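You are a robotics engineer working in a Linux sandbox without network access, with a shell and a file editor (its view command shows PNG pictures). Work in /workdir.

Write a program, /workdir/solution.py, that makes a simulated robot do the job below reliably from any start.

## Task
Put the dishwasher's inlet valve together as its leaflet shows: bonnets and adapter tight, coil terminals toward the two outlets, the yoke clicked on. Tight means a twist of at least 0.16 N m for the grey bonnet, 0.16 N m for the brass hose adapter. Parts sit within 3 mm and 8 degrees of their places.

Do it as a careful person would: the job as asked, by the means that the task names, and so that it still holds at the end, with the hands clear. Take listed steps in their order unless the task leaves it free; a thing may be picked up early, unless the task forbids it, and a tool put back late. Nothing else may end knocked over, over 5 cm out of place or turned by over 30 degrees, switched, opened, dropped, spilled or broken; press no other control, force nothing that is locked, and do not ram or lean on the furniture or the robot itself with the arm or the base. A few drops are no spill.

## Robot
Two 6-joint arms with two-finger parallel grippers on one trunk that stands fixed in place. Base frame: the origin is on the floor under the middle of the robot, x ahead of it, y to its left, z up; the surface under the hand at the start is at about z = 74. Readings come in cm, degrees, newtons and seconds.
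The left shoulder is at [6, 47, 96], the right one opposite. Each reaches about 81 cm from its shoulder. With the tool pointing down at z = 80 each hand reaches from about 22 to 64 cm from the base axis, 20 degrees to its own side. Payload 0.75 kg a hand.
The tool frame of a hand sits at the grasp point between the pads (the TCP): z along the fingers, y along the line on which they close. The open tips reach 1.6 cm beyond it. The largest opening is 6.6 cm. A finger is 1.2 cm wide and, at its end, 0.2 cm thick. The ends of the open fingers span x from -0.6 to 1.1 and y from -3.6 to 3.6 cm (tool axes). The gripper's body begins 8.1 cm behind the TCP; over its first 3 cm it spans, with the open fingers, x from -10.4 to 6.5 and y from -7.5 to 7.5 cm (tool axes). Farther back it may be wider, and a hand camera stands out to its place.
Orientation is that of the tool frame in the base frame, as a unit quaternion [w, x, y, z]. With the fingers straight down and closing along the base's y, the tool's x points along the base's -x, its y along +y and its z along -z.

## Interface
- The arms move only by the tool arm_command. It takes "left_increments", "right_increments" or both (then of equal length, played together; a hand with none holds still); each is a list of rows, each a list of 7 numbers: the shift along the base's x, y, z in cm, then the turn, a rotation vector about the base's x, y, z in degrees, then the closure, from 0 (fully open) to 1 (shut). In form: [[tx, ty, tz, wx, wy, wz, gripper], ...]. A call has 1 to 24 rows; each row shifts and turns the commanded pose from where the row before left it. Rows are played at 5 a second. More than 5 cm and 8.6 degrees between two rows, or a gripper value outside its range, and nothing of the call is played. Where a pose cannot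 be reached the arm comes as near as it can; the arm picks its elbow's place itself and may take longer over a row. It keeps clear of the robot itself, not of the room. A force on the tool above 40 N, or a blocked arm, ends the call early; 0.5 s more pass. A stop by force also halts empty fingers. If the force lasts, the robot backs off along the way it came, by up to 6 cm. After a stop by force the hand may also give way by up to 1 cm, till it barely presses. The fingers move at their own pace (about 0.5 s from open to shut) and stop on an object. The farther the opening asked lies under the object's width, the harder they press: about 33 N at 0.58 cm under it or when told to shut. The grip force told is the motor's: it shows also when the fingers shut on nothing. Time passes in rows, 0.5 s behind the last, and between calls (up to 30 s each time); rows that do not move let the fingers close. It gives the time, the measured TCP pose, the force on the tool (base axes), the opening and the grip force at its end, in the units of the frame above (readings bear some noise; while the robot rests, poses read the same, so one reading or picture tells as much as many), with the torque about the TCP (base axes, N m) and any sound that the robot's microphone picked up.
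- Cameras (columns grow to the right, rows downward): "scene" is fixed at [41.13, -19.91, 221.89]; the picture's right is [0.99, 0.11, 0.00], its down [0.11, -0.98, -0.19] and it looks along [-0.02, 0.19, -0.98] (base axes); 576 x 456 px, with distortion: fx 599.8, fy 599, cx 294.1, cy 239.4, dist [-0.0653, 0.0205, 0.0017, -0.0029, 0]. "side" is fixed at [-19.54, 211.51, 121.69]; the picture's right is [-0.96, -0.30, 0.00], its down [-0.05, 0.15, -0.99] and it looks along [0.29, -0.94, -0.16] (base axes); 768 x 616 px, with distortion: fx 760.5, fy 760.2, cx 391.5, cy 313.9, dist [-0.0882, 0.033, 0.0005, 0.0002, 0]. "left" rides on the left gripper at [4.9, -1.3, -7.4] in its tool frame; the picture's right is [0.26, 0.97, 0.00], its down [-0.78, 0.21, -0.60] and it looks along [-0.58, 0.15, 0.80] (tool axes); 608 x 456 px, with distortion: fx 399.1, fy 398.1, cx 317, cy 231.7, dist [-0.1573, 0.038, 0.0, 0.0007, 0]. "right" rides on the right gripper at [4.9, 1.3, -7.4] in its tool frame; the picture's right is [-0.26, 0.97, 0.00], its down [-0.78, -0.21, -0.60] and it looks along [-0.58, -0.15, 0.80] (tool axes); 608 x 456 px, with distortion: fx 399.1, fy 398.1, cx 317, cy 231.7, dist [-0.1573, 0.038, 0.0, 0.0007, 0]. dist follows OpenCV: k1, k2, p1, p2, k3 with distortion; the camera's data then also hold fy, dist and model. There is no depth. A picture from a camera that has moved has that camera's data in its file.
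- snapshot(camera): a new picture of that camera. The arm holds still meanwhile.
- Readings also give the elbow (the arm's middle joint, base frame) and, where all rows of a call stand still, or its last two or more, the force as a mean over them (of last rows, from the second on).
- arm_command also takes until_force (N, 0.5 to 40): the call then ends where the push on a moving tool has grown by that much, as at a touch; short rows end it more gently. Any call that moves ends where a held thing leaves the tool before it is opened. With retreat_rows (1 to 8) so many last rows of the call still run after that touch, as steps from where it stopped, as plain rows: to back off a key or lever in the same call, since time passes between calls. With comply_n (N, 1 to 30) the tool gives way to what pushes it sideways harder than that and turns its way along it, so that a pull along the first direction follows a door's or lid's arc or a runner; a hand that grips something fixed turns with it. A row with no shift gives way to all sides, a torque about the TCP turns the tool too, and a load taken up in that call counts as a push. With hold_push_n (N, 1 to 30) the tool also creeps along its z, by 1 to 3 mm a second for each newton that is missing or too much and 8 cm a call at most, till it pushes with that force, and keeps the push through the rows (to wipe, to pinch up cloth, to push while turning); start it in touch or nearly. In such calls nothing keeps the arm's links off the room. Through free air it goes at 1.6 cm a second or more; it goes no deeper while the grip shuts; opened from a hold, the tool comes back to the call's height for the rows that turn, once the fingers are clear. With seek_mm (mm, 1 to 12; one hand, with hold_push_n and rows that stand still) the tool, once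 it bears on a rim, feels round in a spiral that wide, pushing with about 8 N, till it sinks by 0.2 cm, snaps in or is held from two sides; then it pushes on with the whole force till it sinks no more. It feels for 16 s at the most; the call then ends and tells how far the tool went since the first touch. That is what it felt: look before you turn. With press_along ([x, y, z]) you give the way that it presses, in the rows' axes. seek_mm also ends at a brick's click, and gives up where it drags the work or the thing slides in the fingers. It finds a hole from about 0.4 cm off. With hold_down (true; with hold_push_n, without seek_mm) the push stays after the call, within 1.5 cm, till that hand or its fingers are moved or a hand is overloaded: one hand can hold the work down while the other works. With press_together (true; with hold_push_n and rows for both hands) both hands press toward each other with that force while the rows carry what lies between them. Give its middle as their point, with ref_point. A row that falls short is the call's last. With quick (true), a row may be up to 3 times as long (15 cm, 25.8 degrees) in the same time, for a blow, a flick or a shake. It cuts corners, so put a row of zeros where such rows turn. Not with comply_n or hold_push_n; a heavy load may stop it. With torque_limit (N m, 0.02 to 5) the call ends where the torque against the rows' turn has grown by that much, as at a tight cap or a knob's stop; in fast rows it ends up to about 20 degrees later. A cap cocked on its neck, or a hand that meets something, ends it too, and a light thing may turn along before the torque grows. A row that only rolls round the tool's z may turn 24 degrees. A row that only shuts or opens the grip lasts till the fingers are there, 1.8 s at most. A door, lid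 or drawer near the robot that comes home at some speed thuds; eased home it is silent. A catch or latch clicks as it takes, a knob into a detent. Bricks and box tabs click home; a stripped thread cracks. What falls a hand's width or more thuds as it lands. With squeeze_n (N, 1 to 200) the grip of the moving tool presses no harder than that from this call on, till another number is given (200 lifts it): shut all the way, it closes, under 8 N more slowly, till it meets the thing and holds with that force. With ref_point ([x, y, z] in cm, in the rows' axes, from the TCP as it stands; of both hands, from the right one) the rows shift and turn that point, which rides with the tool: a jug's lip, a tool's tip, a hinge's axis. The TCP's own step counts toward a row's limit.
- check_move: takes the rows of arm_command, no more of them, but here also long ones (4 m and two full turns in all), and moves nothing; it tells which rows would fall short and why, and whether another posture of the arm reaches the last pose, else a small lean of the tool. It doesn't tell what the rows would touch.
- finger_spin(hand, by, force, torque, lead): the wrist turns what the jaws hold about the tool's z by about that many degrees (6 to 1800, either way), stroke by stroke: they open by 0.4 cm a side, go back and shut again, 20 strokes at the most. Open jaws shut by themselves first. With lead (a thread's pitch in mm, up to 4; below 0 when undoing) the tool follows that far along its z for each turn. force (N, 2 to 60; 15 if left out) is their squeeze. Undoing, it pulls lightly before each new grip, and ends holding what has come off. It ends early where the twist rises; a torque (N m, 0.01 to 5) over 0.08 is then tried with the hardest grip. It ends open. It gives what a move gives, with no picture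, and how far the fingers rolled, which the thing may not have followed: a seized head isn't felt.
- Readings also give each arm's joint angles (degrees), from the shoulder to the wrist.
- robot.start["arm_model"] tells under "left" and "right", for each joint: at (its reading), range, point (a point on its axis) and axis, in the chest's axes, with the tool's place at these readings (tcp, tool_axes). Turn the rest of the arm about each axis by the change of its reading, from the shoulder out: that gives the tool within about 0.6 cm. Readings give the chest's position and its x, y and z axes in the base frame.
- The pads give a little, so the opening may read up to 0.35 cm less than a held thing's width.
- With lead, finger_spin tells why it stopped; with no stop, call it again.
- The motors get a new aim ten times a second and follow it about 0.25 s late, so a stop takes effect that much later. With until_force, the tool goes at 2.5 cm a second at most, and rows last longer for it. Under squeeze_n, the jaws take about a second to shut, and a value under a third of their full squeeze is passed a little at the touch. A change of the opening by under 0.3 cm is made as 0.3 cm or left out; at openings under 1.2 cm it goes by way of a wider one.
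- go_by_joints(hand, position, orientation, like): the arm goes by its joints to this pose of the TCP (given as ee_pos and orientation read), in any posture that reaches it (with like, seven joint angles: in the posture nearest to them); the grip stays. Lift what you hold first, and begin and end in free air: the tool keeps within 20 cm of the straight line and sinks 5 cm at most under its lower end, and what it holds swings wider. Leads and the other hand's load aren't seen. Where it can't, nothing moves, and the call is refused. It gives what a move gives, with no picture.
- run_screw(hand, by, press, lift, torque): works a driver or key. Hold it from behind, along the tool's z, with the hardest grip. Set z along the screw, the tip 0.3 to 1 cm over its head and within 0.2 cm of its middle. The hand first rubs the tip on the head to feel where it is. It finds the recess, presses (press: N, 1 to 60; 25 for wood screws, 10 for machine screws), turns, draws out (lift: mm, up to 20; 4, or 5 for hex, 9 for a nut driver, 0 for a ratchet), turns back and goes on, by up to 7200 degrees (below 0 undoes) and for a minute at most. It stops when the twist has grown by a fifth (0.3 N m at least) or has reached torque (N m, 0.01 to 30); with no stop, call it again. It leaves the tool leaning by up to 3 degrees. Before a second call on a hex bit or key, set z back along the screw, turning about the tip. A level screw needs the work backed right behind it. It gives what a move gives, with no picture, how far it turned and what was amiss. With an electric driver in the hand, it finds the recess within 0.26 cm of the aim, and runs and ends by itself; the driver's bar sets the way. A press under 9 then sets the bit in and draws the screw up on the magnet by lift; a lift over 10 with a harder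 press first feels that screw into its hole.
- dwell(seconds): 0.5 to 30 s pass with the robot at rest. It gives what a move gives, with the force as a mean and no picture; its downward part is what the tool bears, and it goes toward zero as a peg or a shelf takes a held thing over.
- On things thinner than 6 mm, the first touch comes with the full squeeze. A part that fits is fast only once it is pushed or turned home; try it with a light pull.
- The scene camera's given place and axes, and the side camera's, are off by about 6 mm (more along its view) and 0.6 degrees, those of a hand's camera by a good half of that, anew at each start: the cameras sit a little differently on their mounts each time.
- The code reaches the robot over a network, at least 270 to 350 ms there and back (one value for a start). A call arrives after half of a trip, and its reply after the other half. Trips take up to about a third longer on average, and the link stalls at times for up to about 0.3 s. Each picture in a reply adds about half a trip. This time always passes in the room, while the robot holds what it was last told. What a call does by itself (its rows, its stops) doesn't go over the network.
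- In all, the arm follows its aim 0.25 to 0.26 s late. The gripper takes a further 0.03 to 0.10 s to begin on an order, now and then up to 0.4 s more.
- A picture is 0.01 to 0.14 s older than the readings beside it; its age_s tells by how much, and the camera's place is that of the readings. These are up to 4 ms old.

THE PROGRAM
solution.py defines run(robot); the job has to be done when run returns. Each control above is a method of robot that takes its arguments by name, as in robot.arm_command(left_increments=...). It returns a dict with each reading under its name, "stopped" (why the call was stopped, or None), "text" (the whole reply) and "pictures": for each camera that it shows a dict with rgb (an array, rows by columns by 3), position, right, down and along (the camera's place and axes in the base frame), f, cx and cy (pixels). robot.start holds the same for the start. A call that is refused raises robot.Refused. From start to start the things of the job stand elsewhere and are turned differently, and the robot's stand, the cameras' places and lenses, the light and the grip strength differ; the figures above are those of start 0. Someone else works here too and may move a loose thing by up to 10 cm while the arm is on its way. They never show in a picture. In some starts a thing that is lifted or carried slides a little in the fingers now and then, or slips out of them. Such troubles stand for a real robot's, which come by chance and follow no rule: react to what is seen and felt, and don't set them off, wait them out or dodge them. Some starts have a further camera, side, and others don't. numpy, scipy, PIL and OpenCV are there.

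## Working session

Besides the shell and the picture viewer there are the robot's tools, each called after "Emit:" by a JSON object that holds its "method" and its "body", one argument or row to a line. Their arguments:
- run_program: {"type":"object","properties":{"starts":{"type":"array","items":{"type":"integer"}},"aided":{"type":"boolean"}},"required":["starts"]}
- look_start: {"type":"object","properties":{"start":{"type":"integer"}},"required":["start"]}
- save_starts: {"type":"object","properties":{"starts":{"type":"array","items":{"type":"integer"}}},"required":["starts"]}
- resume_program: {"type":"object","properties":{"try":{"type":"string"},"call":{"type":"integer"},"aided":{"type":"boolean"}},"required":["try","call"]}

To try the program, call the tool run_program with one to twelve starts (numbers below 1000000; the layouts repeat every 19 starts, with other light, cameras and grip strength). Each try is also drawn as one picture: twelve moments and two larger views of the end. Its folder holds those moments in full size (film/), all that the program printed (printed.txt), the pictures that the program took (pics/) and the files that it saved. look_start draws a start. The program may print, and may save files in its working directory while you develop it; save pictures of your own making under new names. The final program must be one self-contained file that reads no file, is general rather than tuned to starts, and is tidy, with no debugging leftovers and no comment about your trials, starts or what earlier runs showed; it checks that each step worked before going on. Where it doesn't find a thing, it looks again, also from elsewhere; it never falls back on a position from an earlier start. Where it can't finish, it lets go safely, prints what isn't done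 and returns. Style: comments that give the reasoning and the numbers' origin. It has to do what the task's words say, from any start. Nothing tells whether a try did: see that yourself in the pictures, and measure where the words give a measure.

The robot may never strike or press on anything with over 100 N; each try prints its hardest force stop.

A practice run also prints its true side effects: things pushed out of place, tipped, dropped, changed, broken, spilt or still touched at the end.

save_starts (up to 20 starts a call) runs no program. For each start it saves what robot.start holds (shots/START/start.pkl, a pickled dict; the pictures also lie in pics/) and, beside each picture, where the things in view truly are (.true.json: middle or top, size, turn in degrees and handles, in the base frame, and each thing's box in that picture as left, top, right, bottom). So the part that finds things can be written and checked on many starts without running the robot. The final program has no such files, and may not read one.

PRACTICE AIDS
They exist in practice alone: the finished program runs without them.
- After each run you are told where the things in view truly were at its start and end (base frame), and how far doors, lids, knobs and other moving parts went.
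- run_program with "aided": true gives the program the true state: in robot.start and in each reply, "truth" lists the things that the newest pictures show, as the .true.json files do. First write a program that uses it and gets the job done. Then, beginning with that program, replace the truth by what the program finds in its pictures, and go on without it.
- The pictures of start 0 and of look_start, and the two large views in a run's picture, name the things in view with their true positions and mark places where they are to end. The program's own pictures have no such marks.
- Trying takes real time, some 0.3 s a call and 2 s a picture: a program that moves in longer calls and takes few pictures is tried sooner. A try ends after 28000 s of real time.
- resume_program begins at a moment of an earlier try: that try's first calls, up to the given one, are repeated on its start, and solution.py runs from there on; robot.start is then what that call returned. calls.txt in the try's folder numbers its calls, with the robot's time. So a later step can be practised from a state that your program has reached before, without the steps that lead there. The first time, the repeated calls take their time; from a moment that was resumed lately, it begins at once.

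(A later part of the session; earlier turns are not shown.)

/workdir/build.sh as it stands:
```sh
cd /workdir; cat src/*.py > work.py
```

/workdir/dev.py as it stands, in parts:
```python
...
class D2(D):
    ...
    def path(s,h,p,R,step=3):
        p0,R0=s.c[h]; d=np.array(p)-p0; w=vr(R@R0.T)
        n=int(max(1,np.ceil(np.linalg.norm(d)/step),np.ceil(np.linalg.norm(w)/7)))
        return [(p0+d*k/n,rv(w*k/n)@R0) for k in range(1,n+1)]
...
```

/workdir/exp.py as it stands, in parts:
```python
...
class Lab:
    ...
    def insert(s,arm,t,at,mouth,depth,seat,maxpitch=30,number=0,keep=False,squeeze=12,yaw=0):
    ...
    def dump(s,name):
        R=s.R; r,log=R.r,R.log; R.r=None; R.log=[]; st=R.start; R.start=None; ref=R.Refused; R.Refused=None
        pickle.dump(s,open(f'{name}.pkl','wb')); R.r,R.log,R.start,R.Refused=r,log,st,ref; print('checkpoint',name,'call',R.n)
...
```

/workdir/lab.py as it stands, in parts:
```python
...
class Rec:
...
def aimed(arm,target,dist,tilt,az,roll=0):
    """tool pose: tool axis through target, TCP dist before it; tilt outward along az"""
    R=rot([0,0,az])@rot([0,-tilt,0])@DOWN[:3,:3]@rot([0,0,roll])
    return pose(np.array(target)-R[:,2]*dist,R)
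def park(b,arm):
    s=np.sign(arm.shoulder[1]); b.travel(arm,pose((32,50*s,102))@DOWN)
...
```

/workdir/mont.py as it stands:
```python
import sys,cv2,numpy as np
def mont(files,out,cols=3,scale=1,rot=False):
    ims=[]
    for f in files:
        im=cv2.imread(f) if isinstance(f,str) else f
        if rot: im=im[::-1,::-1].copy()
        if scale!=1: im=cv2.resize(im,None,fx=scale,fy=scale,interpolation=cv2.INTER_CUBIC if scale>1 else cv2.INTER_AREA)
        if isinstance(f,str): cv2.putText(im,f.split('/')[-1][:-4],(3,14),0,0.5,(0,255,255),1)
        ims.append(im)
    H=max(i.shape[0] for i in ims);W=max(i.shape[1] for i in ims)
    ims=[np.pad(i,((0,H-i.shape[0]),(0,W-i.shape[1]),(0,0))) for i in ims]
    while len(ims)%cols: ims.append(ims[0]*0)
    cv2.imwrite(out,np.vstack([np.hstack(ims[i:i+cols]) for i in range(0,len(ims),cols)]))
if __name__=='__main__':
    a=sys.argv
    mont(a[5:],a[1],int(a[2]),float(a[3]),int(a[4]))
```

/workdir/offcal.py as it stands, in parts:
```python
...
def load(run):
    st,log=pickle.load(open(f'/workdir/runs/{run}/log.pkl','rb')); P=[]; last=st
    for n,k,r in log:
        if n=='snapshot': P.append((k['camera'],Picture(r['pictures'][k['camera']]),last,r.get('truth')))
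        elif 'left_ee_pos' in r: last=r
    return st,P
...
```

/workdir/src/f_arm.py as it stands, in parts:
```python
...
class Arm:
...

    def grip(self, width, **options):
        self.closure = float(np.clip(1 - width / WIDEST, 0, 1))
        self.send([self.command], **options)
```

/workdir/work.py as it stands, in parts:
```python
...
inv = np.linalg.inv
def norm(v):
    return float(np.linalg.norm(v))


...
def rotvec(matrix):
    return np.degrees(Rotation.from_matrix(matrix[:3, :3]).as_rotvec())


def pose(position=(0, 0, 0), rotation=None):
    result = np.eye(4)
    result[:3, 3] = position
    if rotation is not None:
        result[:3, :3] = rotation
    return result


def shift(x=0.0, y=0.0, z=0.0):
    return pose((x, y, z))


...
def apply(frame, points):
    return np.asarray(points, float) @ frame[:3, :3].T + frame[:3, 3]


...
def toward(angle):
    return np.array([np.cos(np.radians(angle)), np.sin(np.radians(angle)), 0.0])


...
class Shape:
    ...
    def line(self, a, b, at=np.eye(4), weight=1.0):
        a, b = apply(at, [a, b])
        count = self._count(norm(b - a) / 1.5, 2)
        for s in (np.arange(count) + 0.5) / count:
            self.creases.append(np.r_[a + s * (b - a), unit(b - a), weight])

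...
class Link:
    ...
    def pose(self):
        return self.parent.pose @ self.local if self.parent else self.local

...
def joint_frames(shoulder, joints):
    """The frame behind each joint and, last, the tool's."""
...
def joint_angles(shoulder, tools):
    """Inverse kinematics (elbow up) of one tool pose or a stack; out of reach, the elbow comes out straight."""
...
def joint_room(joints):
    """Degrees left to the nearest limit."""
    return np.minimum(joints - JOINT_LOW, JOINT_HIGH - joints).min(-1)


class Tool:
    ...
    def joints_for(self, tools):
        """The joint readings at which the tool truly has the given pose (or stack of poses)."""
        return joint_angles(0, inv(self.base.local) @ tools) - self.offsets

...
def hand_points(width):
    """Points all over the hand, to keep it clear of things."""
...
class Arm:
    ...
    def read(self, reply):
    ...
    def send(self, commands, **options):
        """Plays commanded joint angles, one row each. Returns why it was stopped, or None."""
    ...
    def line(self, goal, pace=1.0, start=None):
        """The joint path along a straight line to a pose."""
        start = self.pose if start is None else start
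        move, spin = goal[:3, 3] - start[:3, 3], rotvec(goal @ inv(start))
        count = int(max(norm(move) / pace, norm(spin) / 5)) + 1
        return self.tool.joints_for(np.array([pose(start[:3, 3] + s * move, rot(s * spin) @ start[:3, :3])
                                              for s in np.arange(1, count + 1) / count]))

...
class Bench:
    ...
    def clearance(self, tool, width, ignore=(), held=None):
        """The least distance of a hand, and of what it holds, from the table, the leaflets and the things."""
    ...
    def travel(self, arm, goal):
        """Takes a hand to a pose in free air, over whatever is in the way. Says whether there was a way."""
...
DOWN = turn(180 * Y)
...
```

Emit:
{"method": "run_program", "body": {
  "starts": [0],
  "aided": true
}}

```text
start 0: the program ran to its end; ended at 354 s after 210 calls; force stops 0; side effects: none; picture: runs/010_start0/film.png
truly, at the start (base frame, cm): inlet valve body middle [40.6, 12.3, 76.5], turned -89.0 degrees; red diaphragm middle [31.3, 17.3, 74.8], turned 175.0 degrees; steel plunger middle [28.5, 31.7, 76.0], turned 86.0 degrees; blue coil middle [35.7, -5.3, 75.5], turned -98.0 degrees; red diaphragm middle [24.3, 15.8, 74.8], turned 96.0 degrees; steel plunger middle [29.3, -5.3, 76.0], turned 122.0 degrees; orange coil middle [44.0, 23.2, 75.5], turned -178.0 degrees; green flow restrictor middle [50.4, 14.1, 74.6], turned -44.0 degrees; yellow strainer middle [53.4, 3.7, 75.0], turned 19.0 degrees; grey bonnet middle [55.0, 20.3, 75.7], turned -84.0 degrees; grey bonnet middle [50.5, 29.5, 75.7], turned 150.0 degrees; black yoke middle [44.6, -14.8, 75.0], turned -29.0 degrees; brass hose adapter middle [28.1, 4.6, 75.9], turned 35.0 degrees; plunger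 block middle [37.5, 28.8, 74.8], turned -95.0 degrees; brown starter box inner wall middle [36.1, -26.8, 74.1], turned to 0.0 degrees (shut 90.0, open 0.0); brown starter box wall top middle [36.1, -29.3, 74.1], turned to -0.0 degrees (shut 90.0, open 0.0)
truly, at the end (base frame, cm): inlet valve body middle [40.6, 12.3, 76.5], turned -89.0 degrees; red diaphragm middle [31.3, 17.3, 74.8], turned 175.0 degrees; steel plunger middle [28.5, 31.7, 76.0], turned 86.0 degrees; blue coil middle [35.7, -5.3, 75.5], turned -98.0 degrees; red diaphragm middle [24.3, 15.8, 74.8], turned 96.0 degrees; steel plunger middle [29.3, -5.3, 76.0], turned 122.0 degrees; orange coil middle [44.0, 23.2, 75.5], turned -178.0 degrees; green flow restrictor middle [50.4, 14.1, 74.6], turned -44.0 degrees; yellow strainer middle [53.4, 3.7, 75.0], turned 19.0 degrees; grey bonnet middle [55.0, 20.3, 75.7], turned -84.0 degrees; grey bonnet middle [50.5, 29.5, 75.7], turned 150.0 degrees; black yoke middle [44.6, -14.8, 75.0], turned -29.0 degrees; brass hose adapter middle [28.1, 4.6, 75.9], turned 35.0 degrees; plunger block middle [37.5, 28.8, 74.8], turned -95.0 degrees; brown starter box back wall middle [36.1, -50.8, 74.1], turned to -0.0 degrees (shut 90.0, open 0.0); valve leaflet middle [71.5, 10.8, 87.3], turned -98.0 degrees
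truly, parts that move: brown starter box inner wall turns from 90 (shut) to 0 (open) degrees: 0 at the start, 0 to 0 on the way, 0 at the end; brown starter box wall top turns from 90 (shut) to 0 (open) degrees: -0 at the start, -0 to -0 on the way, -0 at the end; brown starter box back wall turns from 90 (shut) to 0 (open) degrees: -0 at the start, -0 to -0 on the way, -0 at the end; brown starter box right back ear turns from 90 (shut) to 0 (open) degrees: 0 at the start, 0 to 0 on the way, 0 at the end
```

```bash
cd /workdir; cat > pl.py <<'EOF'
import numpy as np,cv2
from mont import mont
def plot(series,out,W=400,H=220,cols=4):
    ims=[]
    for name,L in series:
        im=np.full((H,W,3),255,np.uint8); A=np.concatenate([np.ravel(l) for l in L]); lo,hi=A.min(),A.max()+1e-9
        if lo<0<hi: y=int(H-10-(0-lo)/(hi-lo)*(H-30)); cv2.line(im,(0,y),(W,y),(220,220,220))
        for l,c in zip(L,[(0,0,0),(0,0,255),(0,160,0),(255,0,0),(0,160,200),(200,0,200),(120,120,120)]):
            P=np.c_[np.linspace(5,W-5,len(l)),H-10-(np.array(l)-lo)/(hi-lo)*(H-30)].astype(np.int32); cv2.polylines(im,[P],False,c,1,cv2.LINE_AA)
        cv2.putText(im,f'{name} {lo:.2f}..{hi:.2f}',(5,14),0,.5,(0,0,0)); cv2.rectangle(im,(0,0),(W-1,H-1),(0,0,0)); ims.append(im)
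    mont(ims,out,cols)
EOF
python3 -c "
import pickle;from pl import *
o=pickle.load(open('runs/010_start0/o.pkl','rb'))
plot([(str(k),list((v-v[0]).T)) for k,v in o.items()],'v/a.png')
np.set_printoptions(precision=2,suppress=True,linewidth=170)
for k,v in o.items(): print(k,v[0])"
```

```text
(0, 0) [-0.41 -0.04  0.75  0.32 -0.1  -0.05]
(0, 1) [-0.3   0.3   0.41  0.49 -0.27 -0.46]
(1, 0) [ 0.01  0.02  0.2   0.28 -0.42 -0.29]
(1, 1) [-0.01 -0.17  0.62  0.21 -0.25 -0.4 ]
(2, 0) [-0.01  0.66  0.62  0.33 -0.52 -0.1 ]
(2, 1) [ 0.01  0.27  0.33  0.13 -0.16 -0.46]
(4, 0) [ 0.03 -0.02  0.93  0.12 -0.79 -0.1 ]
(4, 1) [ 0.1  -0.04  0.54 -0.04 -0.04 -0.07]
```

View /workdir/v/a.png

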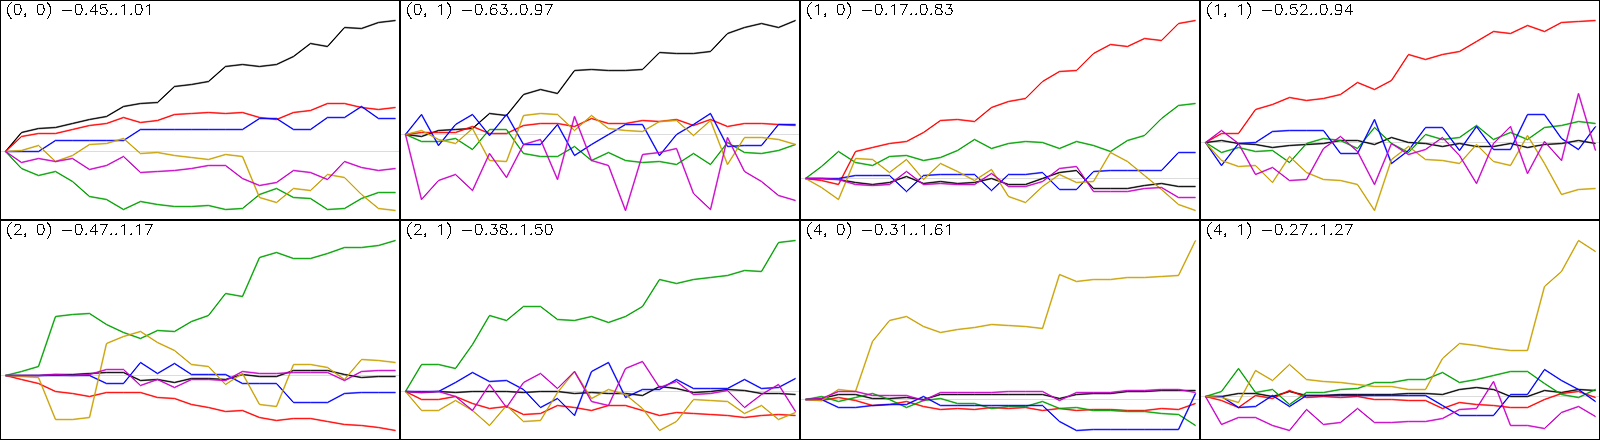

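```bash
cd /workdir; cat > solution.py <<'EOF'
import sys; sys.path.insert(0,'/workdir')
from lab import *
def run(robot):
    R=Rec(robot); b=Bench(R); a=b.arms['left']; park(b,b.arms['right'])
    b.travel(a,pose((42,14,86))@DOWN); out={}
    q0=a.command.copy(); T0=joint_frames(a.shoulder,q0)[-1]
    def rows(R_): 
        r=robot.arm_command(left_increments=[[*x,0] for x in R_]); a.read(r); return r
    def up(zs): return [joint_angles(a.shoulder,shift(z=z)@T0) for z in zs]
    B=np.array([.9,1.8,1.4,.9,.7,.9])
    P={'zero':lambda:[q0]*4,
       'tiny':lambda:up([.002,0,0,0]),
       'slow':lambda:up([1,1.5,1.5,*np.arange(1.4,0,-.1),0,0,0]),
       'mid':lambda:up([1,2,2,1.5,1,.5,0,0,0]),
       'fast':lambda:up([1.5,3,3,2,1,0,0,0]),
       'A':lambda:[q0-B*k for k in (1,1,.5,.2,0,0,0)],
       'A2':lambda:[q0-B*k for k in (2,2,1,0,0,0)],
       'Aslow':lambda:[q0-B*k for k in (1.5,1.5,1.5,1.25,1,.75,.5,.25,0,0,0)],
       'Astep':lambda:[q0-B*k for k in (1.5,1.5,1.5,1.5,0,0,0)],
       'decay':lambda:[q0-B*k*(-1)**(i//2) for i,k in enumerate(np.linspace(1,0,20))]+[q0]*2,
       'decay1':lambda:[q0-B*k*(-1)**i for i,k in enumerate(np.linspace(1.5,0,20))]+[q0]*2}
    for k,f in P.items():
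        L=[];Q=[]
        for i in range(11):
            a.send(f()); L.append(np.array(a.reply['left_ee_pos'])-T0[:3,3]); Q.append(a.joints-q0)
        L=np.array(L[1:])*10; Q=np.array(Q[1:]); print(k.ljust(6),'mean',L.mean(0),'sd',L.std(0),'q',Q.mean(0),Q.std(0)); out[k]=(L,Q)
    print(a.reply['left_orientation'],a.reply['left_joint angles'])
    pickle.dump(out,open('o.pkl','wb'))
EOF
```

```text
(no output)
```

Emit:
{"method": "run_program", "body": {
  "starts": [0],
  "aided": true
}}

```text
start 0: the program ran to its end; ended at 406 s after 134 calls; force stops 0; side effects: none; picture: runs/011_start0/film.png
truly, at the start (base frame, cm): inlet valve body middle [40.6, 12.3, 76.5], turned -89.0 degrees; red diaphragm middle [31.3, 17.3, 74.8], turned 175.0 degrees; steel plunger middle [28.5, 31.7, 76.0], turned 86.0 degrees; blue coil middle [35.7, -5.3, 75.5], turned -98.0 degrees; red diaphragm middle [24.3, 15.8, 74.8], turned 96.0 degrees; steel plunger middle [29.3, -5.3, 76.0], turned 122.0 degrees; orange coil middle [44.0, 23.2, 75.5], turned -178.0 degrees; green flow restrictor middle [50.4, 14.1, 74.6], turned -44.0 degrees; yellow strainer middle [53.4, 3.7, 75.0], turned 19.0 degrees; grey bonnet middle [55.0, 20.3, 75.7], turned -84.0 degrees; grey bonnet middle [50.5, 29.5, 75.7], turned 150.0 degrees; black yoke middle [44.6, -14.8, 75.0], turned -29.0 degrees; brass hose adapter middle [28.1, 4.6, 75.9], turned 35.0 degrees; plunger block middle [37.5, 28.8, 74.8], turned -95.0 degrees; brown starter box inner wall middle [36.1, -26.8, 74.1], turned to 0.0 degrees (shut 90.0, open 0.0); brown starter box wall top middle [36.1, -29.3, 74.1], turned to -0.0 degrees (shut 90.0, open 0.0)
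truly, at the end (base frame, cm): inlet valve body middle [40.6, 12.3, 76.5], turned -89.0 degrees; red diaphragm middle [31.3, 17.3, 74.8], turned 175.0 degrees; steel plunger middle [28.5, 31.7, 76.0], turned 86.0 degrees; blue coil middle [35.7, -5.3, 75.5], turned -98.0 degrees; red diaphragm middle [24.3, 15.8, 74.8], turned 96.0 degrees; steel plunger middle [29.3, -5.3, 76.0], turned 122.0 degrees; orange coil middle [44.0, 23.2, 75.5], turned -178.0 degrees; green flow restrictor middle [50.4, 14.1, 74.6], turned -44.0 degrees; yellow strainer middle [53.4, 3.7, 75.0], turned 19.0 degrees; grey bonnet middle [55.0, 20.3, 75.7], turned -84.0 degrees; grey bonnet middle [50.5, 29.5, 75.7], turned 150.0 degrees; black yoke middle [44.6, -14.8, 75.0], turned -29.0 degrees; brass hose adapter middle [28.1, 4.6, 75.9], turned 35.0 degrees; plunger block middle [37.5, 28.8, 74.8], turned -95.0 degrees; brown starter box back wall middle [36.1, -50.8, 74.1], turned to -0.0 degrees (shut 90.0, open 0.0); valve leaflet middle [71.5, 10.8, 87.3], turned -98.0 degrees
truly, parts that move: brown starter box inner wall turns from 90 (shut) to 0 (open) degrees: 0 at the start, 0 to 0 on the way, 0 at the end; brown starter box wall top turns from 90 (shut) to 0 (open) degrees: -0 at the start, -0 to -0 on the way, -0 at the end; brown starter box back wall turns from 90 (shut) to 0 (open) degrees: -0 at the start, -0 to -0 on the way, -0 at the end; brown starter box right back ear turns from 90 (shut) to 0 (open) degrees: 0 at the start, 0 to 0 on the way, 0 at the end
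zero   mean [-0.11  3.64 -2.9 ] sd [0.2  0.45 0.12] q [ 0.19 -0.11  0.8   0.31 -0.5  -0.01] [0.03 0.05 0.08 0.03 0.08 0.03]
tiny   mean [ 0.09  2.56 -3.23] sd [0.04 0.19 0.12] q [ 0.12  0.03  0.62  0.3  -0.53 -0.08] [0.02 0.03 0.03 0.   0.01 0.02]
slow   mean [ 0.53  0.8  -0.89] sd [0.28 0.23 0.29] q [-0.06 -0.08  0.34  0.45 -0.46 -0.2 ] [0.03 0.06 0.08 0.02 0.1  0.04]
mid    mean [0.81 0.25 0.66] sd [0.13 0.19 0.32] q [-0.06 -0.24  0.3   0.4  -0.47 -0.24] [0.02 0.04 0.07 0.05 0.07 0.06]
fast   mean [0.76 0.3  0.97] sd [0.29 0.25 0.56] q [-0.05 -0.3   0.33  0.36 -0.48 -0.27] [0.01 0.07 0.14 0.   0.11 0.01]
A      mean [-1.2  -1.76  1.21] sd [0.43 0.77 0.62] q [-0.3  -0.32  0.32  0.15 -0.44 -0.38] [0.06 0.07 0.13 0.13 0.12 0.12]
A2     mean [-0.64 -2.17  1.45] sd [0.5  0.88 0.62] q [-0.32 -0.22  0.1   0.22 -0.34 -0.45] [0.08 0.09 0.21 0.06 0.16 0.09]
Aslow  mean [-0.53 -3.37  1.7 ] sd [0.39 0.49 0.4 ] q [-0.39 -0.09 -0.19  0.17 -0.19 -0.47] [0.04 0.06 0.1  0.09 0.1  0.16]
Astep  mean [-0.84 -2.76  1.46] sd [0.57 1.02 0.8 ] q [-0.44 -0.16 -0.02  0.37 -0.25 -0.48] [0.09 0.09 0.17 0.14 0.15 0.15]
decay  mean [-1.26  2.82 -6.31] sd [0.64 0.84 0.98] q [ 0.06  0.31  0.78  0.23 -0.6   0.08] [0.14 0.13 0.22 0.14 0.26 0.23]
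decay1 mean [-2.55  4.19 -5.01] sd [0.58 0.46 0.94] q [ 0.12 -0.11  1.26  0.1  -0.62  0.14] [0.06 0.1  0.17 0.07 0.25 0.13]
[-0.003, -0.001, 1.0, 0.005] [42.6, 33.3, 0.0, 81.2, -0.2, 66.2, 42.7]
```

```bash
cd /workdir; python3 - <<'EOF'
s=open('src/f_arm.py').read()
s=s.replace('''    def grip(self, width, **options):''','''    def stroke(self, way, depth=0.0, sway=0.0, **options):
        """Draws back along `way` and comes down again, to `depth` beyond the commanded pose.

        The waist has no part in a plumb stroke and would stay stuck; `sway` (1 or 0) shakes it loose.
        """
        end = joint_frames(self.shoulder, self.command)[-1]
        heights = [0.7, 1.4, 1.4, *np.arange(1.0, 0.1 - depth, -0.4), -depth, -depth, -depth]
        commands = joint_angles(self.shoulder, np.array([pose(height * way) @ end for height in heights]))
        commands[:8, 0] += sway * np.array([-0.5, -0.9, -0.9, -0.5, -0.1, 0.25, 0.25, 0.25])
        return self.send(commands, **options)

    def aim(self, goal, way=Z, tolerance=0.035):
        """Rehearses a stroke until it ends on a pose.

        Friction makes single nudges jump by millimetres, but the same stroke ends within 0.3 mm each time.
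        """
        sway = 1
        for attempt in range(14):
            self.stroke(way, sway=sway)
            miss = goal[:3, 3] - self.pose[:3, 3]
            aside, askew = miss - (miss @ way) * way, norm(rotvec(goal @ inv(self.pose)))
            if norm(aside) < tolerance * (1 + attempt / 14) and abs(miss @ way) < 0.1 and askew < 1.0:
                return attempt
            wanted = goal if askew > 0.7 else pose(miss) @ self.pose
            change = self.tool.joints_for(wanted) - self.joints
            sway = abs(np.radians(change[0])) * norm((goal[:3, 3] - self.shoulder)[:2]) > 0.7 * tolerance
            change[0] *= sway
            self.command = self.command
            self.send([self.command + (1.0 if norm(miss) > 0.2 else 0.7) * change])
        return attempt

    def grip(self, width, **options):''')
open('src/f_arm.py','w').write(s)
EOF
sh build.sh
cat > solution.py <<'EOF'
import sys; sys.path.insert(0,'/workdir')
from lab import *
def run(robot):
    R=Rec(robot); b=Bench(R); a=b.arms['left']; park(b,b.arms['right']); rng=np.random.default_rng(1); out=[]
    while len(out)<24:
        tilt=rng.choice([0,0,15,30]); T=aimed(a,a.shoulder*(1,1,0)+toward(rng.uniform(-60,-35))*rng.uniform(42,60)+Z*rng.uniform(85,88),0,tilt,-45+rng.uniform(-40,40),rng.uniform(-150,150))
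        if joint_room(a.tool.joints_for(shift(z=2)@T))<2 or not b.travel(a,T): continue
        e0=(T-a.pose)[:3,3]*10
        n=a.aim(T); e1=(T-a.pose)[:3,3]*10; a.stroke(Z,.6); e2=(shift(z=-.6)@T-a.pose)[:3,3]*10; a.grip(6.6); a.grip(6.6); e3=(shift(z=-.6)@T-a.pose)[:3,3]*10
        out.append(norm(e2[:2])); print(tilt,n,e0,e1,e2,e3,'%.1f'%norm(rotvec(T@inv(a.pose))))
    print(np.sort(out))
EOF
```

```text
(no output)
```

Emit:
{"method": "run_program", "body": {
  "starts": [0],
  "aided": true
}}

```text
start 0: the program ran to its end; ended at 837 s after 407 calls; force stops 0; side effects: none; picture: runs/012_start0/film.png
truly, at the start (base frame, cm): inlet valve body middle [40.6, 12.3, 76.5], turned -89.0 degrees; red diaphragm middle [31.3, 17.3, 74.8], turned 175.0 degrees; steel plunger middle [28.5, 31.7, 76.0], turned 86.0 degrees; blue coil middle [35.7, -5.3, 75.5], turned -98.0 degrees; red diaphragm middle [24.3, 15.8, 74.8], turned 96.0 degrees; steel plunger middle [29.3, -5.3, 76.0], turned 122.0 degrees; orange coil middle [44.0, 23.2, 75.5], turned -178.0 degrees; green flow restrictor middle [50.4, 14.1, 74.6], turned -44.0 degrees; yellow strainer middle [53.4, 3.7, 75.0], turned 19.0 degrees; grey bonnet middle [55.0, 20.3, 75.7], turned -84.0 degrees; grey bonnet middle [50.5, 29.5, 75.7], turned 150.0 degrees; black yoke middle [44.6, -14.8, 75.0], turned -29.0 degrees; brass hose adapter middle [28.1, 4.6, 75.9], turned 35.0 degrees; plunger block middle [37.5, 28.8, 74.8], turned -95.0 degrees; brown starter box inner wall middle [36.1, -26.8, 74.1], turned to 0.0 degrees (shut 90.0, open 0.0); brown starter box wall top middle [36.1, -29.3, 74.1], turned to -0.0 degrees (shut 90.0, open 0.0)
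truly, at the end (base frame, cm): inlet valve body middle [40.6, 12.3, 76.5], turned -89.0 degrees; red diaphragm middle [31.3, 17.3, 74.8], turned 175.0 degrees; steel plunger middle [28.5, 31.7, 76.0], turned 86.0 degrees; blue coil middle [35.7, -5.3, 75.5], turned -98.0 degrees; red diaphragm middle [24.3, 15.8, 74.8], turned 96.0 degrees; steel plunger middle [29.3, -5.3, 76.0], turned 122.0 degrees; orange coil middle [44.0, 23.2, 75.5], turned -178.0 degrees; green flow restrictor middle [50.4, 14.1, 74.6], turned -44.0 degrees; yellow strainer middle [53.4, 3.7, 75.0], turned 19.0 degrees; grey bonnet middle [55.0, 20.3, 75.7], turned -84.0 degrees; grey bonnet middle [50.5, 29.5, 75.7], turned 150.0 degrees; black yoke middle [44.6, -14.8, 75.0], turned -29.0 degrees; brass hose adapter middle [28.1, 4.6, 75.9], turned 35.0 degrees; plunger block middle [37.5, 28.8, 74.8], turned -95.0 degrees; valve leaflet middle [71.5, 10.8, 87.3], turned -98.0 degrees; brown starter box back wall middle [36.1, -50.8, 74.1], turned to -0.0 degrees (shut 90.0, open 0.0)
truly, parts that move: brown starter box inner wall turns from 90 (shut) to 0 (open) degrees: 0 at the start, 0 to 0 on the way, 0 at the end; brown starter box wall top turns from 90 (shut) to 0 (open) degrees: -0 at the start, -0 to -0 on the way, -0 at the end; brown starter box back wall turns from 90 (shut) to 0 (open) degrees: -0 at the start, -0 to -0 on the way, -0 at the end; brown starter box right back ear turns from 90 (shut) to 0 (open) degrees: 0 at the start, 0 to 0 on the way, 0 at the end
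0 5 [ 1.59 -2.22  4.26] [-0.21  0.08  0.46] [-0.21  0.28 -0.94] [ 0.09  0.08 -0.44] 0.6
15 6 [0.97 1.38 2.99] [-0.03  0.28 -0.61] [-0.63  0.78 -2.11] [-0.43  0.58 -1.61] 0.3
30 7 [ 3.13 -2.02  9.6 ] [-0.17  0.18  0.1 ] [-0.57  2.48 -2.3 ] [-0.37  2.18 -1.7 ] 0.2
15 3 [-1.11  4.51  2.77] [-0.21 -0.09 -0.03] [-0.01 -0.09 -0.13] [ 0.19 -0.29  0.37] 0.2
0 8 [0.78 4.32 2.39] [0.18 0.42 0.39] [-0.72  1.12 -3.81] [-0.62  1.02 -3.41] 0.2
30 3 [-2.37  0.35  2.78] [ 0.13 -0.15  0.18] [-0.27  0.85 -0.82] [-0.17  0.55 -0.32] 0.5
0 5 [ 0.14  3.18 -2.91] [ 0.34 -0.32 -0.01] [ 0.14  0.48 -4.01] [ 0.34  0.28 -3.51] 0.4
30 5 [3.43 1.23 2.05] [-0.07 -0.27 -0.25] [-0.47  0.23 -2.35] [-0.17 -0.27 -1.75] 0.5
0 5 [ 1.18  5.4  -4.4 ] [ 0.08 -0.1   0.8 ] [ 0.08 -0.1  -1.  ] [ 0.28 -0.2  -0.5 ] 0.3
0 1 [0.35 1.24 1.7 ] [-0.05 -0.26 -0.2 ] [-0.75  1.04 -5.  ] [-0.65  0.84 -4.6 ] 0.7
0 7 [-0.55  1.26 -2.29] [-0.05  0.16 -0.49] [-0.45  0.46 -2.99] [-0.35  0.36 -2.59] 0.1
0 5 [ 0.58 -0.61  1.49] [ 0.18 -0.01  0.19] [-0.02  0.09 -1.91] [ 0.48 -0.31 -1.11] 0.4
0 5 [ 1.67  5.49 -2.89] [0.17 0.19 0.11] [-0.43  0.69 -3.19] [-0.33  0.59 -3.19] 0.3
30 3 [10.2  -3.84  3.08] [-0.   -0.34  0.08] [ 0.1   0.06 -2.22] [ 0.1  -0.04 -1.72] 0.1
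0 5 [ 0.38  2.4  -2.74] [-0.32  0.1   0.16] [-0.72  0.5  -2.94] [-0.52  0.5  -2.24] 0.4
0 3 [ 1.36 -2.14  1.18] [-0.14  0.26 -0.02] [-0.24  0.36 -1.42] [ 0.06  0.06 -0.92] 0.3
0 1 [-0.56  0.1  -2.18] [ 0.04 -0.   -0.68] [-0.26  0.4  -3.88] [ 0.04  0.1  -3.38] 0.5
15 8 [ 4.29  3.37 -5.11] [0.09 0.07 0.59] [-0.21  0.37 -1.61] [-0.11  0.07 -1.11] 0.4
0 4 [0.58 4.13 0.19] [ 0.18 -0.27  0.49] [-0.32  0.83 -2.31] [-0.12  0.53 -1.81] 0.1
0 5 [-1.28  1.14 -2.95] [ 0.42 -0.06  0.25] [ 0.22 -0.26 -1.25] [ 0.32 -0.56 -0.75] 0.2
0 11 [-1.04  6.42 -4.45] [-0.14  0.32 -0.15] [-0.34  0.12 -1.65] [-0.14 -0.08 -1.15] 0.5
30 13 [-6.35  1.29 -8.58] [ 0.25 -1.41  2.02] [-1.25  0.79 -1.38] [-0.95  0.49 -0.88] 0.2
0 11 [-6.7  -2.75 -1.32] [-0.4   0.15 -0.82] [-0.8   0.45 -3.32] [-0.6   0.35 -2.92] 0.5
30 8 [ 5.1  -4.69 -1.79] [ 0.1  -0.39  0.11] [-2.    0.71 -2.49] [-1.7   0.51 -1.99] 0.2
[0.09 0.1  0.11 0.13 0.34 0.35 0.36 0.42 0.43 0.47 0.5  0.52 0.65 0.82 0.88 0.89 0.89 0.92 1.   1.28 1.33 1.48 2.13 2.54]
```

```bash
cd /workdir; cat > solution.py <<'EOF'
import sys; sys.path.insert(0,'/workdir')
from lab import *
def run(robot):
    R=Rec(robot); b=Bench(R); a=b.arms['left']; park(b,b.arms['right'])
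    b.travel(a,pose((44,14,87))@DOWN); out={}
    q0=a.command.copy(); T0=joint_frames(a.shoulder,q0)[-1]
    def up(zs): return [joint_angles(a.shoulder,shift(z=z)@T0) for z in zs]
    for name,sh in (('mid',[.7,1.4,1.4,1,.6,.2,0,0,0]),('abrupt',[.7,1.6,1.6,1.2,.8,.4,0,0,0]),('slow',[.7,1.4,1.4,*np.arange(1.3,0,-.1),0,0,0]),('long',[1,2,3,3,*np.arange(2.6,0,-.4),0,0,0])):
        L=[];Q=[]
        for d in np.arange(0,2,.05):
            c=up(np.array(sh)-d); a.send(c); L.append(np.array(a.reply['left_ee_pos'])-T0[:3,3]+Z*d); Q.append(a.joints-c[-1])
        out[name]=(np.array(L)*10,np.array(Q))
    pickle.dump(out,open('o.pkl','wb'))
EOF
```

```text
(no output)
```

Emit:
{"method": "run_program", "body": {
  "starts": [0],
  "aided": true
}}

```text
start 0: the program ran to its end; ended at 552 s after 162 calls; force stops 0; side effects: none; picture: runs/013_start0/film.png
truly, at the start (base frame, cm): inlet valve body middle [40.6, 12.3, 76.5], turned -89.0 degrees; red diaphragm middle [31.3, 17.3, 74.8], turned 175.0 degrees; steel plunger middle [28.5, 31.7, 76.0], turned 86.0 degrees; blue coil middle [35.7, -5.3, 75.5], turned -98.0 degrees; red diaphragm middle [24.3, 15.8, 74.8], turned 96.0 degrees; steel plunger middle [29.3, -5.3, 76.0], turned 122.0 degrees; orange coil middle [44.0, 23.2, 75.5], turned -178.0 degrees; green flow restrictor middle [50.4, 14.1, 74.6], turned -44.0 degrees; yellow strainer middle [53.4, 3.7, 75.0], turned 19.0 degrees; grey bonnet middle [55.0, 20.3, 75.7], turned -84.0 degrees; grey bonnet middle [50.5, 29.5, 75.7], turned 150.0 degrees; black yoke middle [44.6, -14.8, 75.0], turned -29.0 degrees; brass hose adapter middle [28.1, 4.6, 75.9], turned 35.0 degrees; plunger block middle [37.5, 28.8, 74.8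], turned -95.0 degrees; brown starter box inner wall middle [36.1, -26.8, 74.1], turned to 0.0 degrees (shut 90.0, open 0.0); brown starter box wall top middle [36.1, -29.3, 74.1], turned to -0.0 degrees (shut 90.0, open 0.0)
truly, at the end (base frame, cm): inlet valve body middle [40.6, 12.3, 76.5], turned -89.0 degrees; red diaphragm middle [31.3, 17.3, 74.8], turned 175.0 degrees; steel plunger middle [28.5, 31.7, 76.0], turned 86.0 degrees; blue coil middle [35.7, -5.3, 75.5], turned -98.0 degrees; red diaphragm middle [24.3, 15.8, 74.8], turned 96.0 degrees; steel plunger middle [29.3, -5.3, 76.0], turned 122.0 degrees; orange coil middle [44.0, 23.2, 75.5], turned -178.0 degrees; green flow restrictor middle [50.4, 14.1, 74.6], turned -44.0 degrees; yellow strainer middle [53.4, 3.7, 75.0], turned 19.0 degrees; grey bonnet middle [55.0, 20.3, 75.7], turned -84.0 degrees; grey bonnet middle [50.5, 29.5, 75.7], turned 150.0 degrees; black yoke middle [44.6, -14.8, 75.0], turned -29.0 degrees; brass hose adapter middle [28.1, 4.6, 75.9], turned 35.0 degrees; plunger block middle [37.5, 28.8, 74.8], turned -95.0 degrees; valve leaflet middle [71.5, 10.8, 87.3], turned -98.0 degrees; brown starter box back wall middle [36.1, -50.8, 74.1], turned to -0.0 degrees (shut 90.0, open 0.0)
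truly, parts that move: brown starter box inner wall turns from 90 (shut) to 0 (open) degrees: 0 at the start, 0 to 0 on the way, 0 at the end; brown starter box wall top turns from 90 (shut) to 0 (open) degrees: -0 at the start, -0 to -0 on the way, -0 at the end; brown starter box back wall turns from 90 (shut) to 0 (open) degrees: -0 at the start, -0 to -0 on the way, -0 at the end; brown starter box right back ear turns from 90 (shut) to 0 (open) degrees: 0 at the start, 0 to 0 on the way, 0 at the end
```

```bash
cd /workdir; python3 -c "
import pickle;from pl import *
o=pickle.load(open('runs/013_start0/o.pkl','rb'))
plot([(k+' xyz',list(v[0].T)) for k,v in o.items()]+[(k+' q',list(v[1].T)) for k,v in o.items()],'v/a.png',H=280)"
```

```text
(no output)
```

View /workdir/v/a.png

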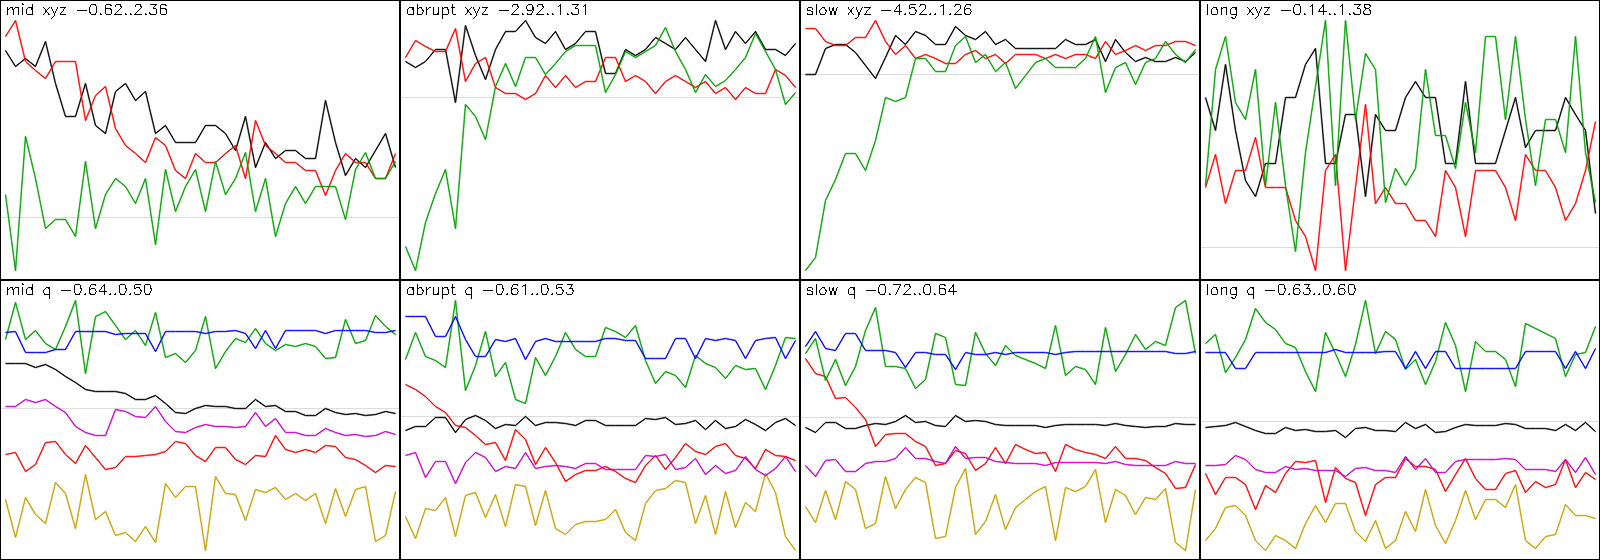

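```bash
cd /workdir; python3 - <<'EOF'
s=open('src/f_arm.py').read()
i=s.index('    def stroke('); j=s.index('    def grip(')
s=s[:i]+'''    def stroke(self, way, depth=0.0, change=0.0, sway=False, **options):
        """Draws back along `way` and comes down again, to `depth` beyond the commanded pose.

        3 cm is well over the band in which friction holds shoulder and elbow. The waist has no part in
        a plumb stroke, so `sway` shakes it loose at the top, where a `change` of the joints is made too.
        """
        start, end = (joint_frames(self.shoulder, self.command + c)[-1] for c in (0, change))
        swing_by = [-1.1, -1.1, -0.5, 0.0, 0.2, 0.2] if sway else [0.0]
        heights = [3.0] * len(swing_by) + [*np.arange(0.2 - depth, 2.9, 0.4)[::-1], -depth, -depth, -depth]
        commands = joint_angles(self.shoulder, np.array([*(pose(height * way) @ start for height in (1, 2, 3)),
                                                         *(pose(height * way) @ end for height in heights)]))
        commands[3:3 + len(swing_by), 0] += swing_by
        return self.send(commands, **options)

    def aim(self, goal, way=Z, tolerance=0.035):
        """Rehearses a stroke until it ends on a pose.

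        Friction makes single nudges jump by millimetres, but the same stroke ends within 0.3 mm each time.
        """
        change, sway = 0.0, True
        for attempt in range(12):
            self.stroke(way, change=change, sway=sway)
            miss = goal[:3, 3] - self.pose[:3, 3]
            aside, askew = miss - (miss @ way) * way, norm(rotvec(goal @ inv(self.pose)))
            if norm(aside) < tolerance * (1 + attempt / 12) and abs(miss @ way) < 0.1 and askew < 1.0:
                return attempt
            change = self.tool.joints_for(goal if askew > 0.7 else pose(miss) @ self.pose) - self.joints
            sway = abs(np.radians(change[0])) * norm((goal[:3, 3] - self.shoulder)[:2]) > 0.7 * tolerance
            change *= 1.0 if norm(miss) > 0.15 else 0.6
        return attempt

'''+s[j:]
open('src/f_arm.py','w').write(s)
EOF
sh build.sh
cat > solution.py <<'EOF'
import sys; sys.path.insert(0,'/workdir')
from lab import *
def run(robot):
    R=Rec(robot); b=Bench(R); a=b.arms['left']; park(b,b.arms['right']); rng=np.random.default_rng(1); out=[]
    while len(out)<24:
        tilt=rng.choice([0,0,15,30]); T=aimed(a,a.shoulder*(1,1,0)+toward(rng.uniform(-60,-35))*rng.uniform(42,60)+Z*rng.uniform(85,88),0,tilt,-45+rng.uniform(-40,40),rng.uniform(-150,150))
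        if joint_room(a.tool.joints_for(shift(z=3)@T))<2 or not b.travel(a,T): continue
        e0=(T-a.pose)[:3,3]*10
        n=a.aim(T); e1=(T-a.pose)[:3,3]*10; a.stroke(Z,.6); e2=(shift(z=-.6)@T-a.pose)[:3,3]*10; a.grip(6.6); a.grip(6.6); e3=(shift(z=-.6)@T-a.pose)[:3,3]*10
        out.append(norm(e2[:2])); print(tilt,n,e1,e2,e3,'%.1f'%norm(rotvec(T@inv(a.pose))))
    print(np.sort(out))
EOF
```

```text
(no output)
```

Emit:
{"method": "run_program", "body": {
  "starts": [0],
  "aided": true
}}

```text
start 0: the program ran to its end; ended at 825 s after 227 calls; force stops 0; side effects: none; picture: runs/014_start0/film.png
truly, at the start (base frame, cm): inlet valve body middle [40.6, 12.3, 76.5], turned -89.0 degrees; red diaphragm middle [31.3, 17.3, 74.8], turned 175.0 degrees; steel plunger middle [28.5, 31.7, 76.0], turned 86.0 degrees; blue coil middle [35.7, -5.3, 75.5], turned -98.0 degrees; red diaphragm middle [24.3, 15.8, 74.8], turned 96.0 degrees; steel plunger middle [29.3, -5.3, 76.0], turned 122.0 degrees; orange coil middle [44.0, 23.2, 75.5], turned -178.0 degrees; green flow restrictor middle [50.4, 14.1, 74.6], turned -44.0 degrees; yellow strainer middle [53.4, 3.7, 75.0], turned 19.0 degrees; grey bonnet middle [55.0, 20.3, 75.7], turned -84.0 degrees; grey bonnet middle [50.5, 29.5, 75.7], turned 150.0 degrees; black yoke middle [44.6, -14.8, 75.0], turned -29.0 degrees; brass hose adapter middle [28.1, 4.6, 75.9], turned 35.0 degrees; plunger block middle [37.5, 28.8, 74.8], turned -95.0 degrees; brown starter box inner wall middle [36.1, -26.8, 74.1], turned to 0.0 degrees (shut 90.0, open 0.0); brown starter box wall top middle [36.1, -29.3, 74.1], turned to -0.0 degrees (shut 90.0, open 0.0)
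truly, at the end (base frame, cm): inlet valve body middle [40.6, 12.3, 76.5], turned -89.0 degrees; red diaphragm middle [31.3, 17.3, 74.8], turned 175.0 degrees; steel plunger middle [28.5, 31.7, 76.0], turned 86.0 degrees; blue coil middle [35.7, -5.3, 75.5], turned -98.0 degrees; red diaphragm middle [24.3, 15.8, 74.8], turned 96.0 degrees; steel plunger middle [29.3, -5.3, 76.0], turned 122.0 degrees; orange coil middle [44.0, 23.2, 75.5], turned -178.0 degrees; green flow restrictor middle [50.4, 14.1, 74.6], turned -44.0 degrees; yellow strainer middle [53.4, 3.7, 75.0], turned 19.0 degrees; grey bonnet middle [55.0, 20.3, 75.7], turned -84.0 degrees; grey bonnet middle [50.5, 29.5, 75.7], turned 150.0 degrees; black yoke middle [44.6, -14.8, 75.0], turned -29.0 degrees; brass hose adapter middle [28.1, 4.6, 75.9], turned 35.0 degrees; plunger block middle [37.5, 28.8, 74.8], turned -95.0 degrees; valve leaflet middle [71.5, 10.8, 87.3], turned -98.0 degrees; brown starter box back wall middle [36.1, -50.8, 74.1], turned to -0.0 degrees (shut 90.0, open 0.0)
truly, parts that move: brown starter box inner wall turns from 90 (shut) to 0 (open) degrees: 0 at the start, 0 to 0 on the way, 0 at the end; brown starter box wall top turns from 90 (shut) to 0 (open) degrees: -0 at the start, -0 to -0 on the way, -0 at the end; brown starter box back wall turns from 90 (shut) to 0 (open) degrees: -0 at the start, -0 to -0 on the way, -0 at the end; brown starter box right back ear turns from 90 (shut) to 0 (open) degrees: 0 at the start, 0 to 0 on the way, 0 at the end
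0 4 [-0.31 -0.22  0.16] [ 0.09 -0.62 -0.04] [ 0.29 -0.82  0.36] 0.3
15 1 [-0.13 -0.12 -0.71] [-0.43  0.18 -0.11] [ 0.27 -0.02  0.39] 0.2
30 5 [0.33 0.08 0.1 ] [ 0.03 -0.32 -0.3 ] [ 0.13 -0.52  0.4 ] 0.4
15 7 [ 0.09  0.41 -0.23] [-0.41  0.41  0.47] [-0.31  0.11  0.87] 0.2
0 11 [-0.82  0.62 -3.11] [-1.22  1.22 -6.41] [-1.02  1.12 -6.01] 0.4
30 4 [ 0.23 -0.15  0.28] [ 0.53 -0.55 -0.72] [ 0.53 -0.75 -0.12] 0.3
0 2 [-0.16 -0.02  0.69] [ 0.34 -0.52  0.59] [ 0.54 -0.72  1.09] 0.5
30 5 [0.03 0.13 0.35] [-0.07 -0.37  0.75] [ 0.13 -0.57  1.25] 0.2
0 2 [-0.32  0.1  -0.2 ] [ 0.18 -0.7   1.4 ] [ 0.28 -0.8   1.9 ] 0.3
0 2 [ 0.25 -0.06 -0.8 ] [ 0.25 -0.26  0.3 ] [ 0.25 -0.46  0.9 ] 0.4
0 9 [-0.05  0.36  0.21] [-0.35  0.26 -1.79] [-0.15  0.06 -1.29] 0.4
0 3 [-0.12 -0.11 -0.31] [ 0.18 -0.31 -0.01] [ 0.48 -0.51  0.49] 0.3
0 5 [ 0.27  0.09 -0.39] [-0.13 -0.01 -1.79] [ 0.07 -0.21 -1.29] 0.4
30 1 [-0.1   0.26  0.18] [-0.2   0.36 -0.62] [-0.1   0.06  0.08] 0.4
0 4 [ 0.08 -0.   -0.84] [ 0.18 -0.3   0.56] [ 0.18 -0.9   1.06] 0.2
0 1 [-0.04  0.06  0.08] [ 0.16 -0.44  0.18] [ 0.26 -0.74  0.58] 0.3
0 2 [0.24 0.2  0.22] [0.34 0.1  0.62] [ 0.44 -0.1   1.02] 0.4
15 5 [ 0.19  0.37 -0.31] [-0.11  0.47 -0.31] [0.09 0.07 0.19] 0.4
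0 3 [-0.22 -0.07  0.49] [-0.82  0.73  0.39] [-0.62  0.53  0.89] 0.3
0 2 [-0.28 -0.06 -0.25] [ 0.02 -0.46 -0.35] [ 0.22 -0.76  0.15] 0.3
0 4 [-0.24 -0.08 -0.15] [ 0.06 -0.58  0.05] [ 0.26 -0.78  0.55] 0.4
30 3 [ 0.05 -0.41 -0.38] [-0.35 -0.31 -0.68] [-0.15 -0.61 -0.18] 0.4
0 8 [-0.1  -0.35  0.58] [-1.    0.45 -3.82] [-0.8   0.25 -3.32] 0.8
30 2 [ 0.2  -0.19 -0.09] [-0.   -0.19 -0.59] [-0.   -0.49  0.11] 0.2
[0.13 0.19 0.32 0.35 0.35 0.36 0.36 0.38 0.41 0.44 0.46 0.47 0.47 0.47 0.48 0.58 0.58 0.62 0.63 0.72 0.77 1.09 1.1  1.72]
```

```bash
cd /workdir
cat > t.py <<'EOF'
from exp import *
s=pickle.load(open('runs/009_start0/c1.pkl','rb')); b=s.b; a=b.arms['left']
print(a.held.kind.name,a.pose,s.far,b.clearance(a.pose,a.width,held=a.held), apply(a.pose,hand_points(2))[:,0].max())
EOF
python3 t.py
```

```text
strainer [[ 0.87 -0.44  0.22 52.54]
 [-0.43 -0.9  -0.1   4.2 ]
 [ 0.24 -0.01 -0.97 78.32]
 [ 0.    0.    0.    1.  ]] 60.7001168003309 0.9490957519189891 59.751021048411914
```

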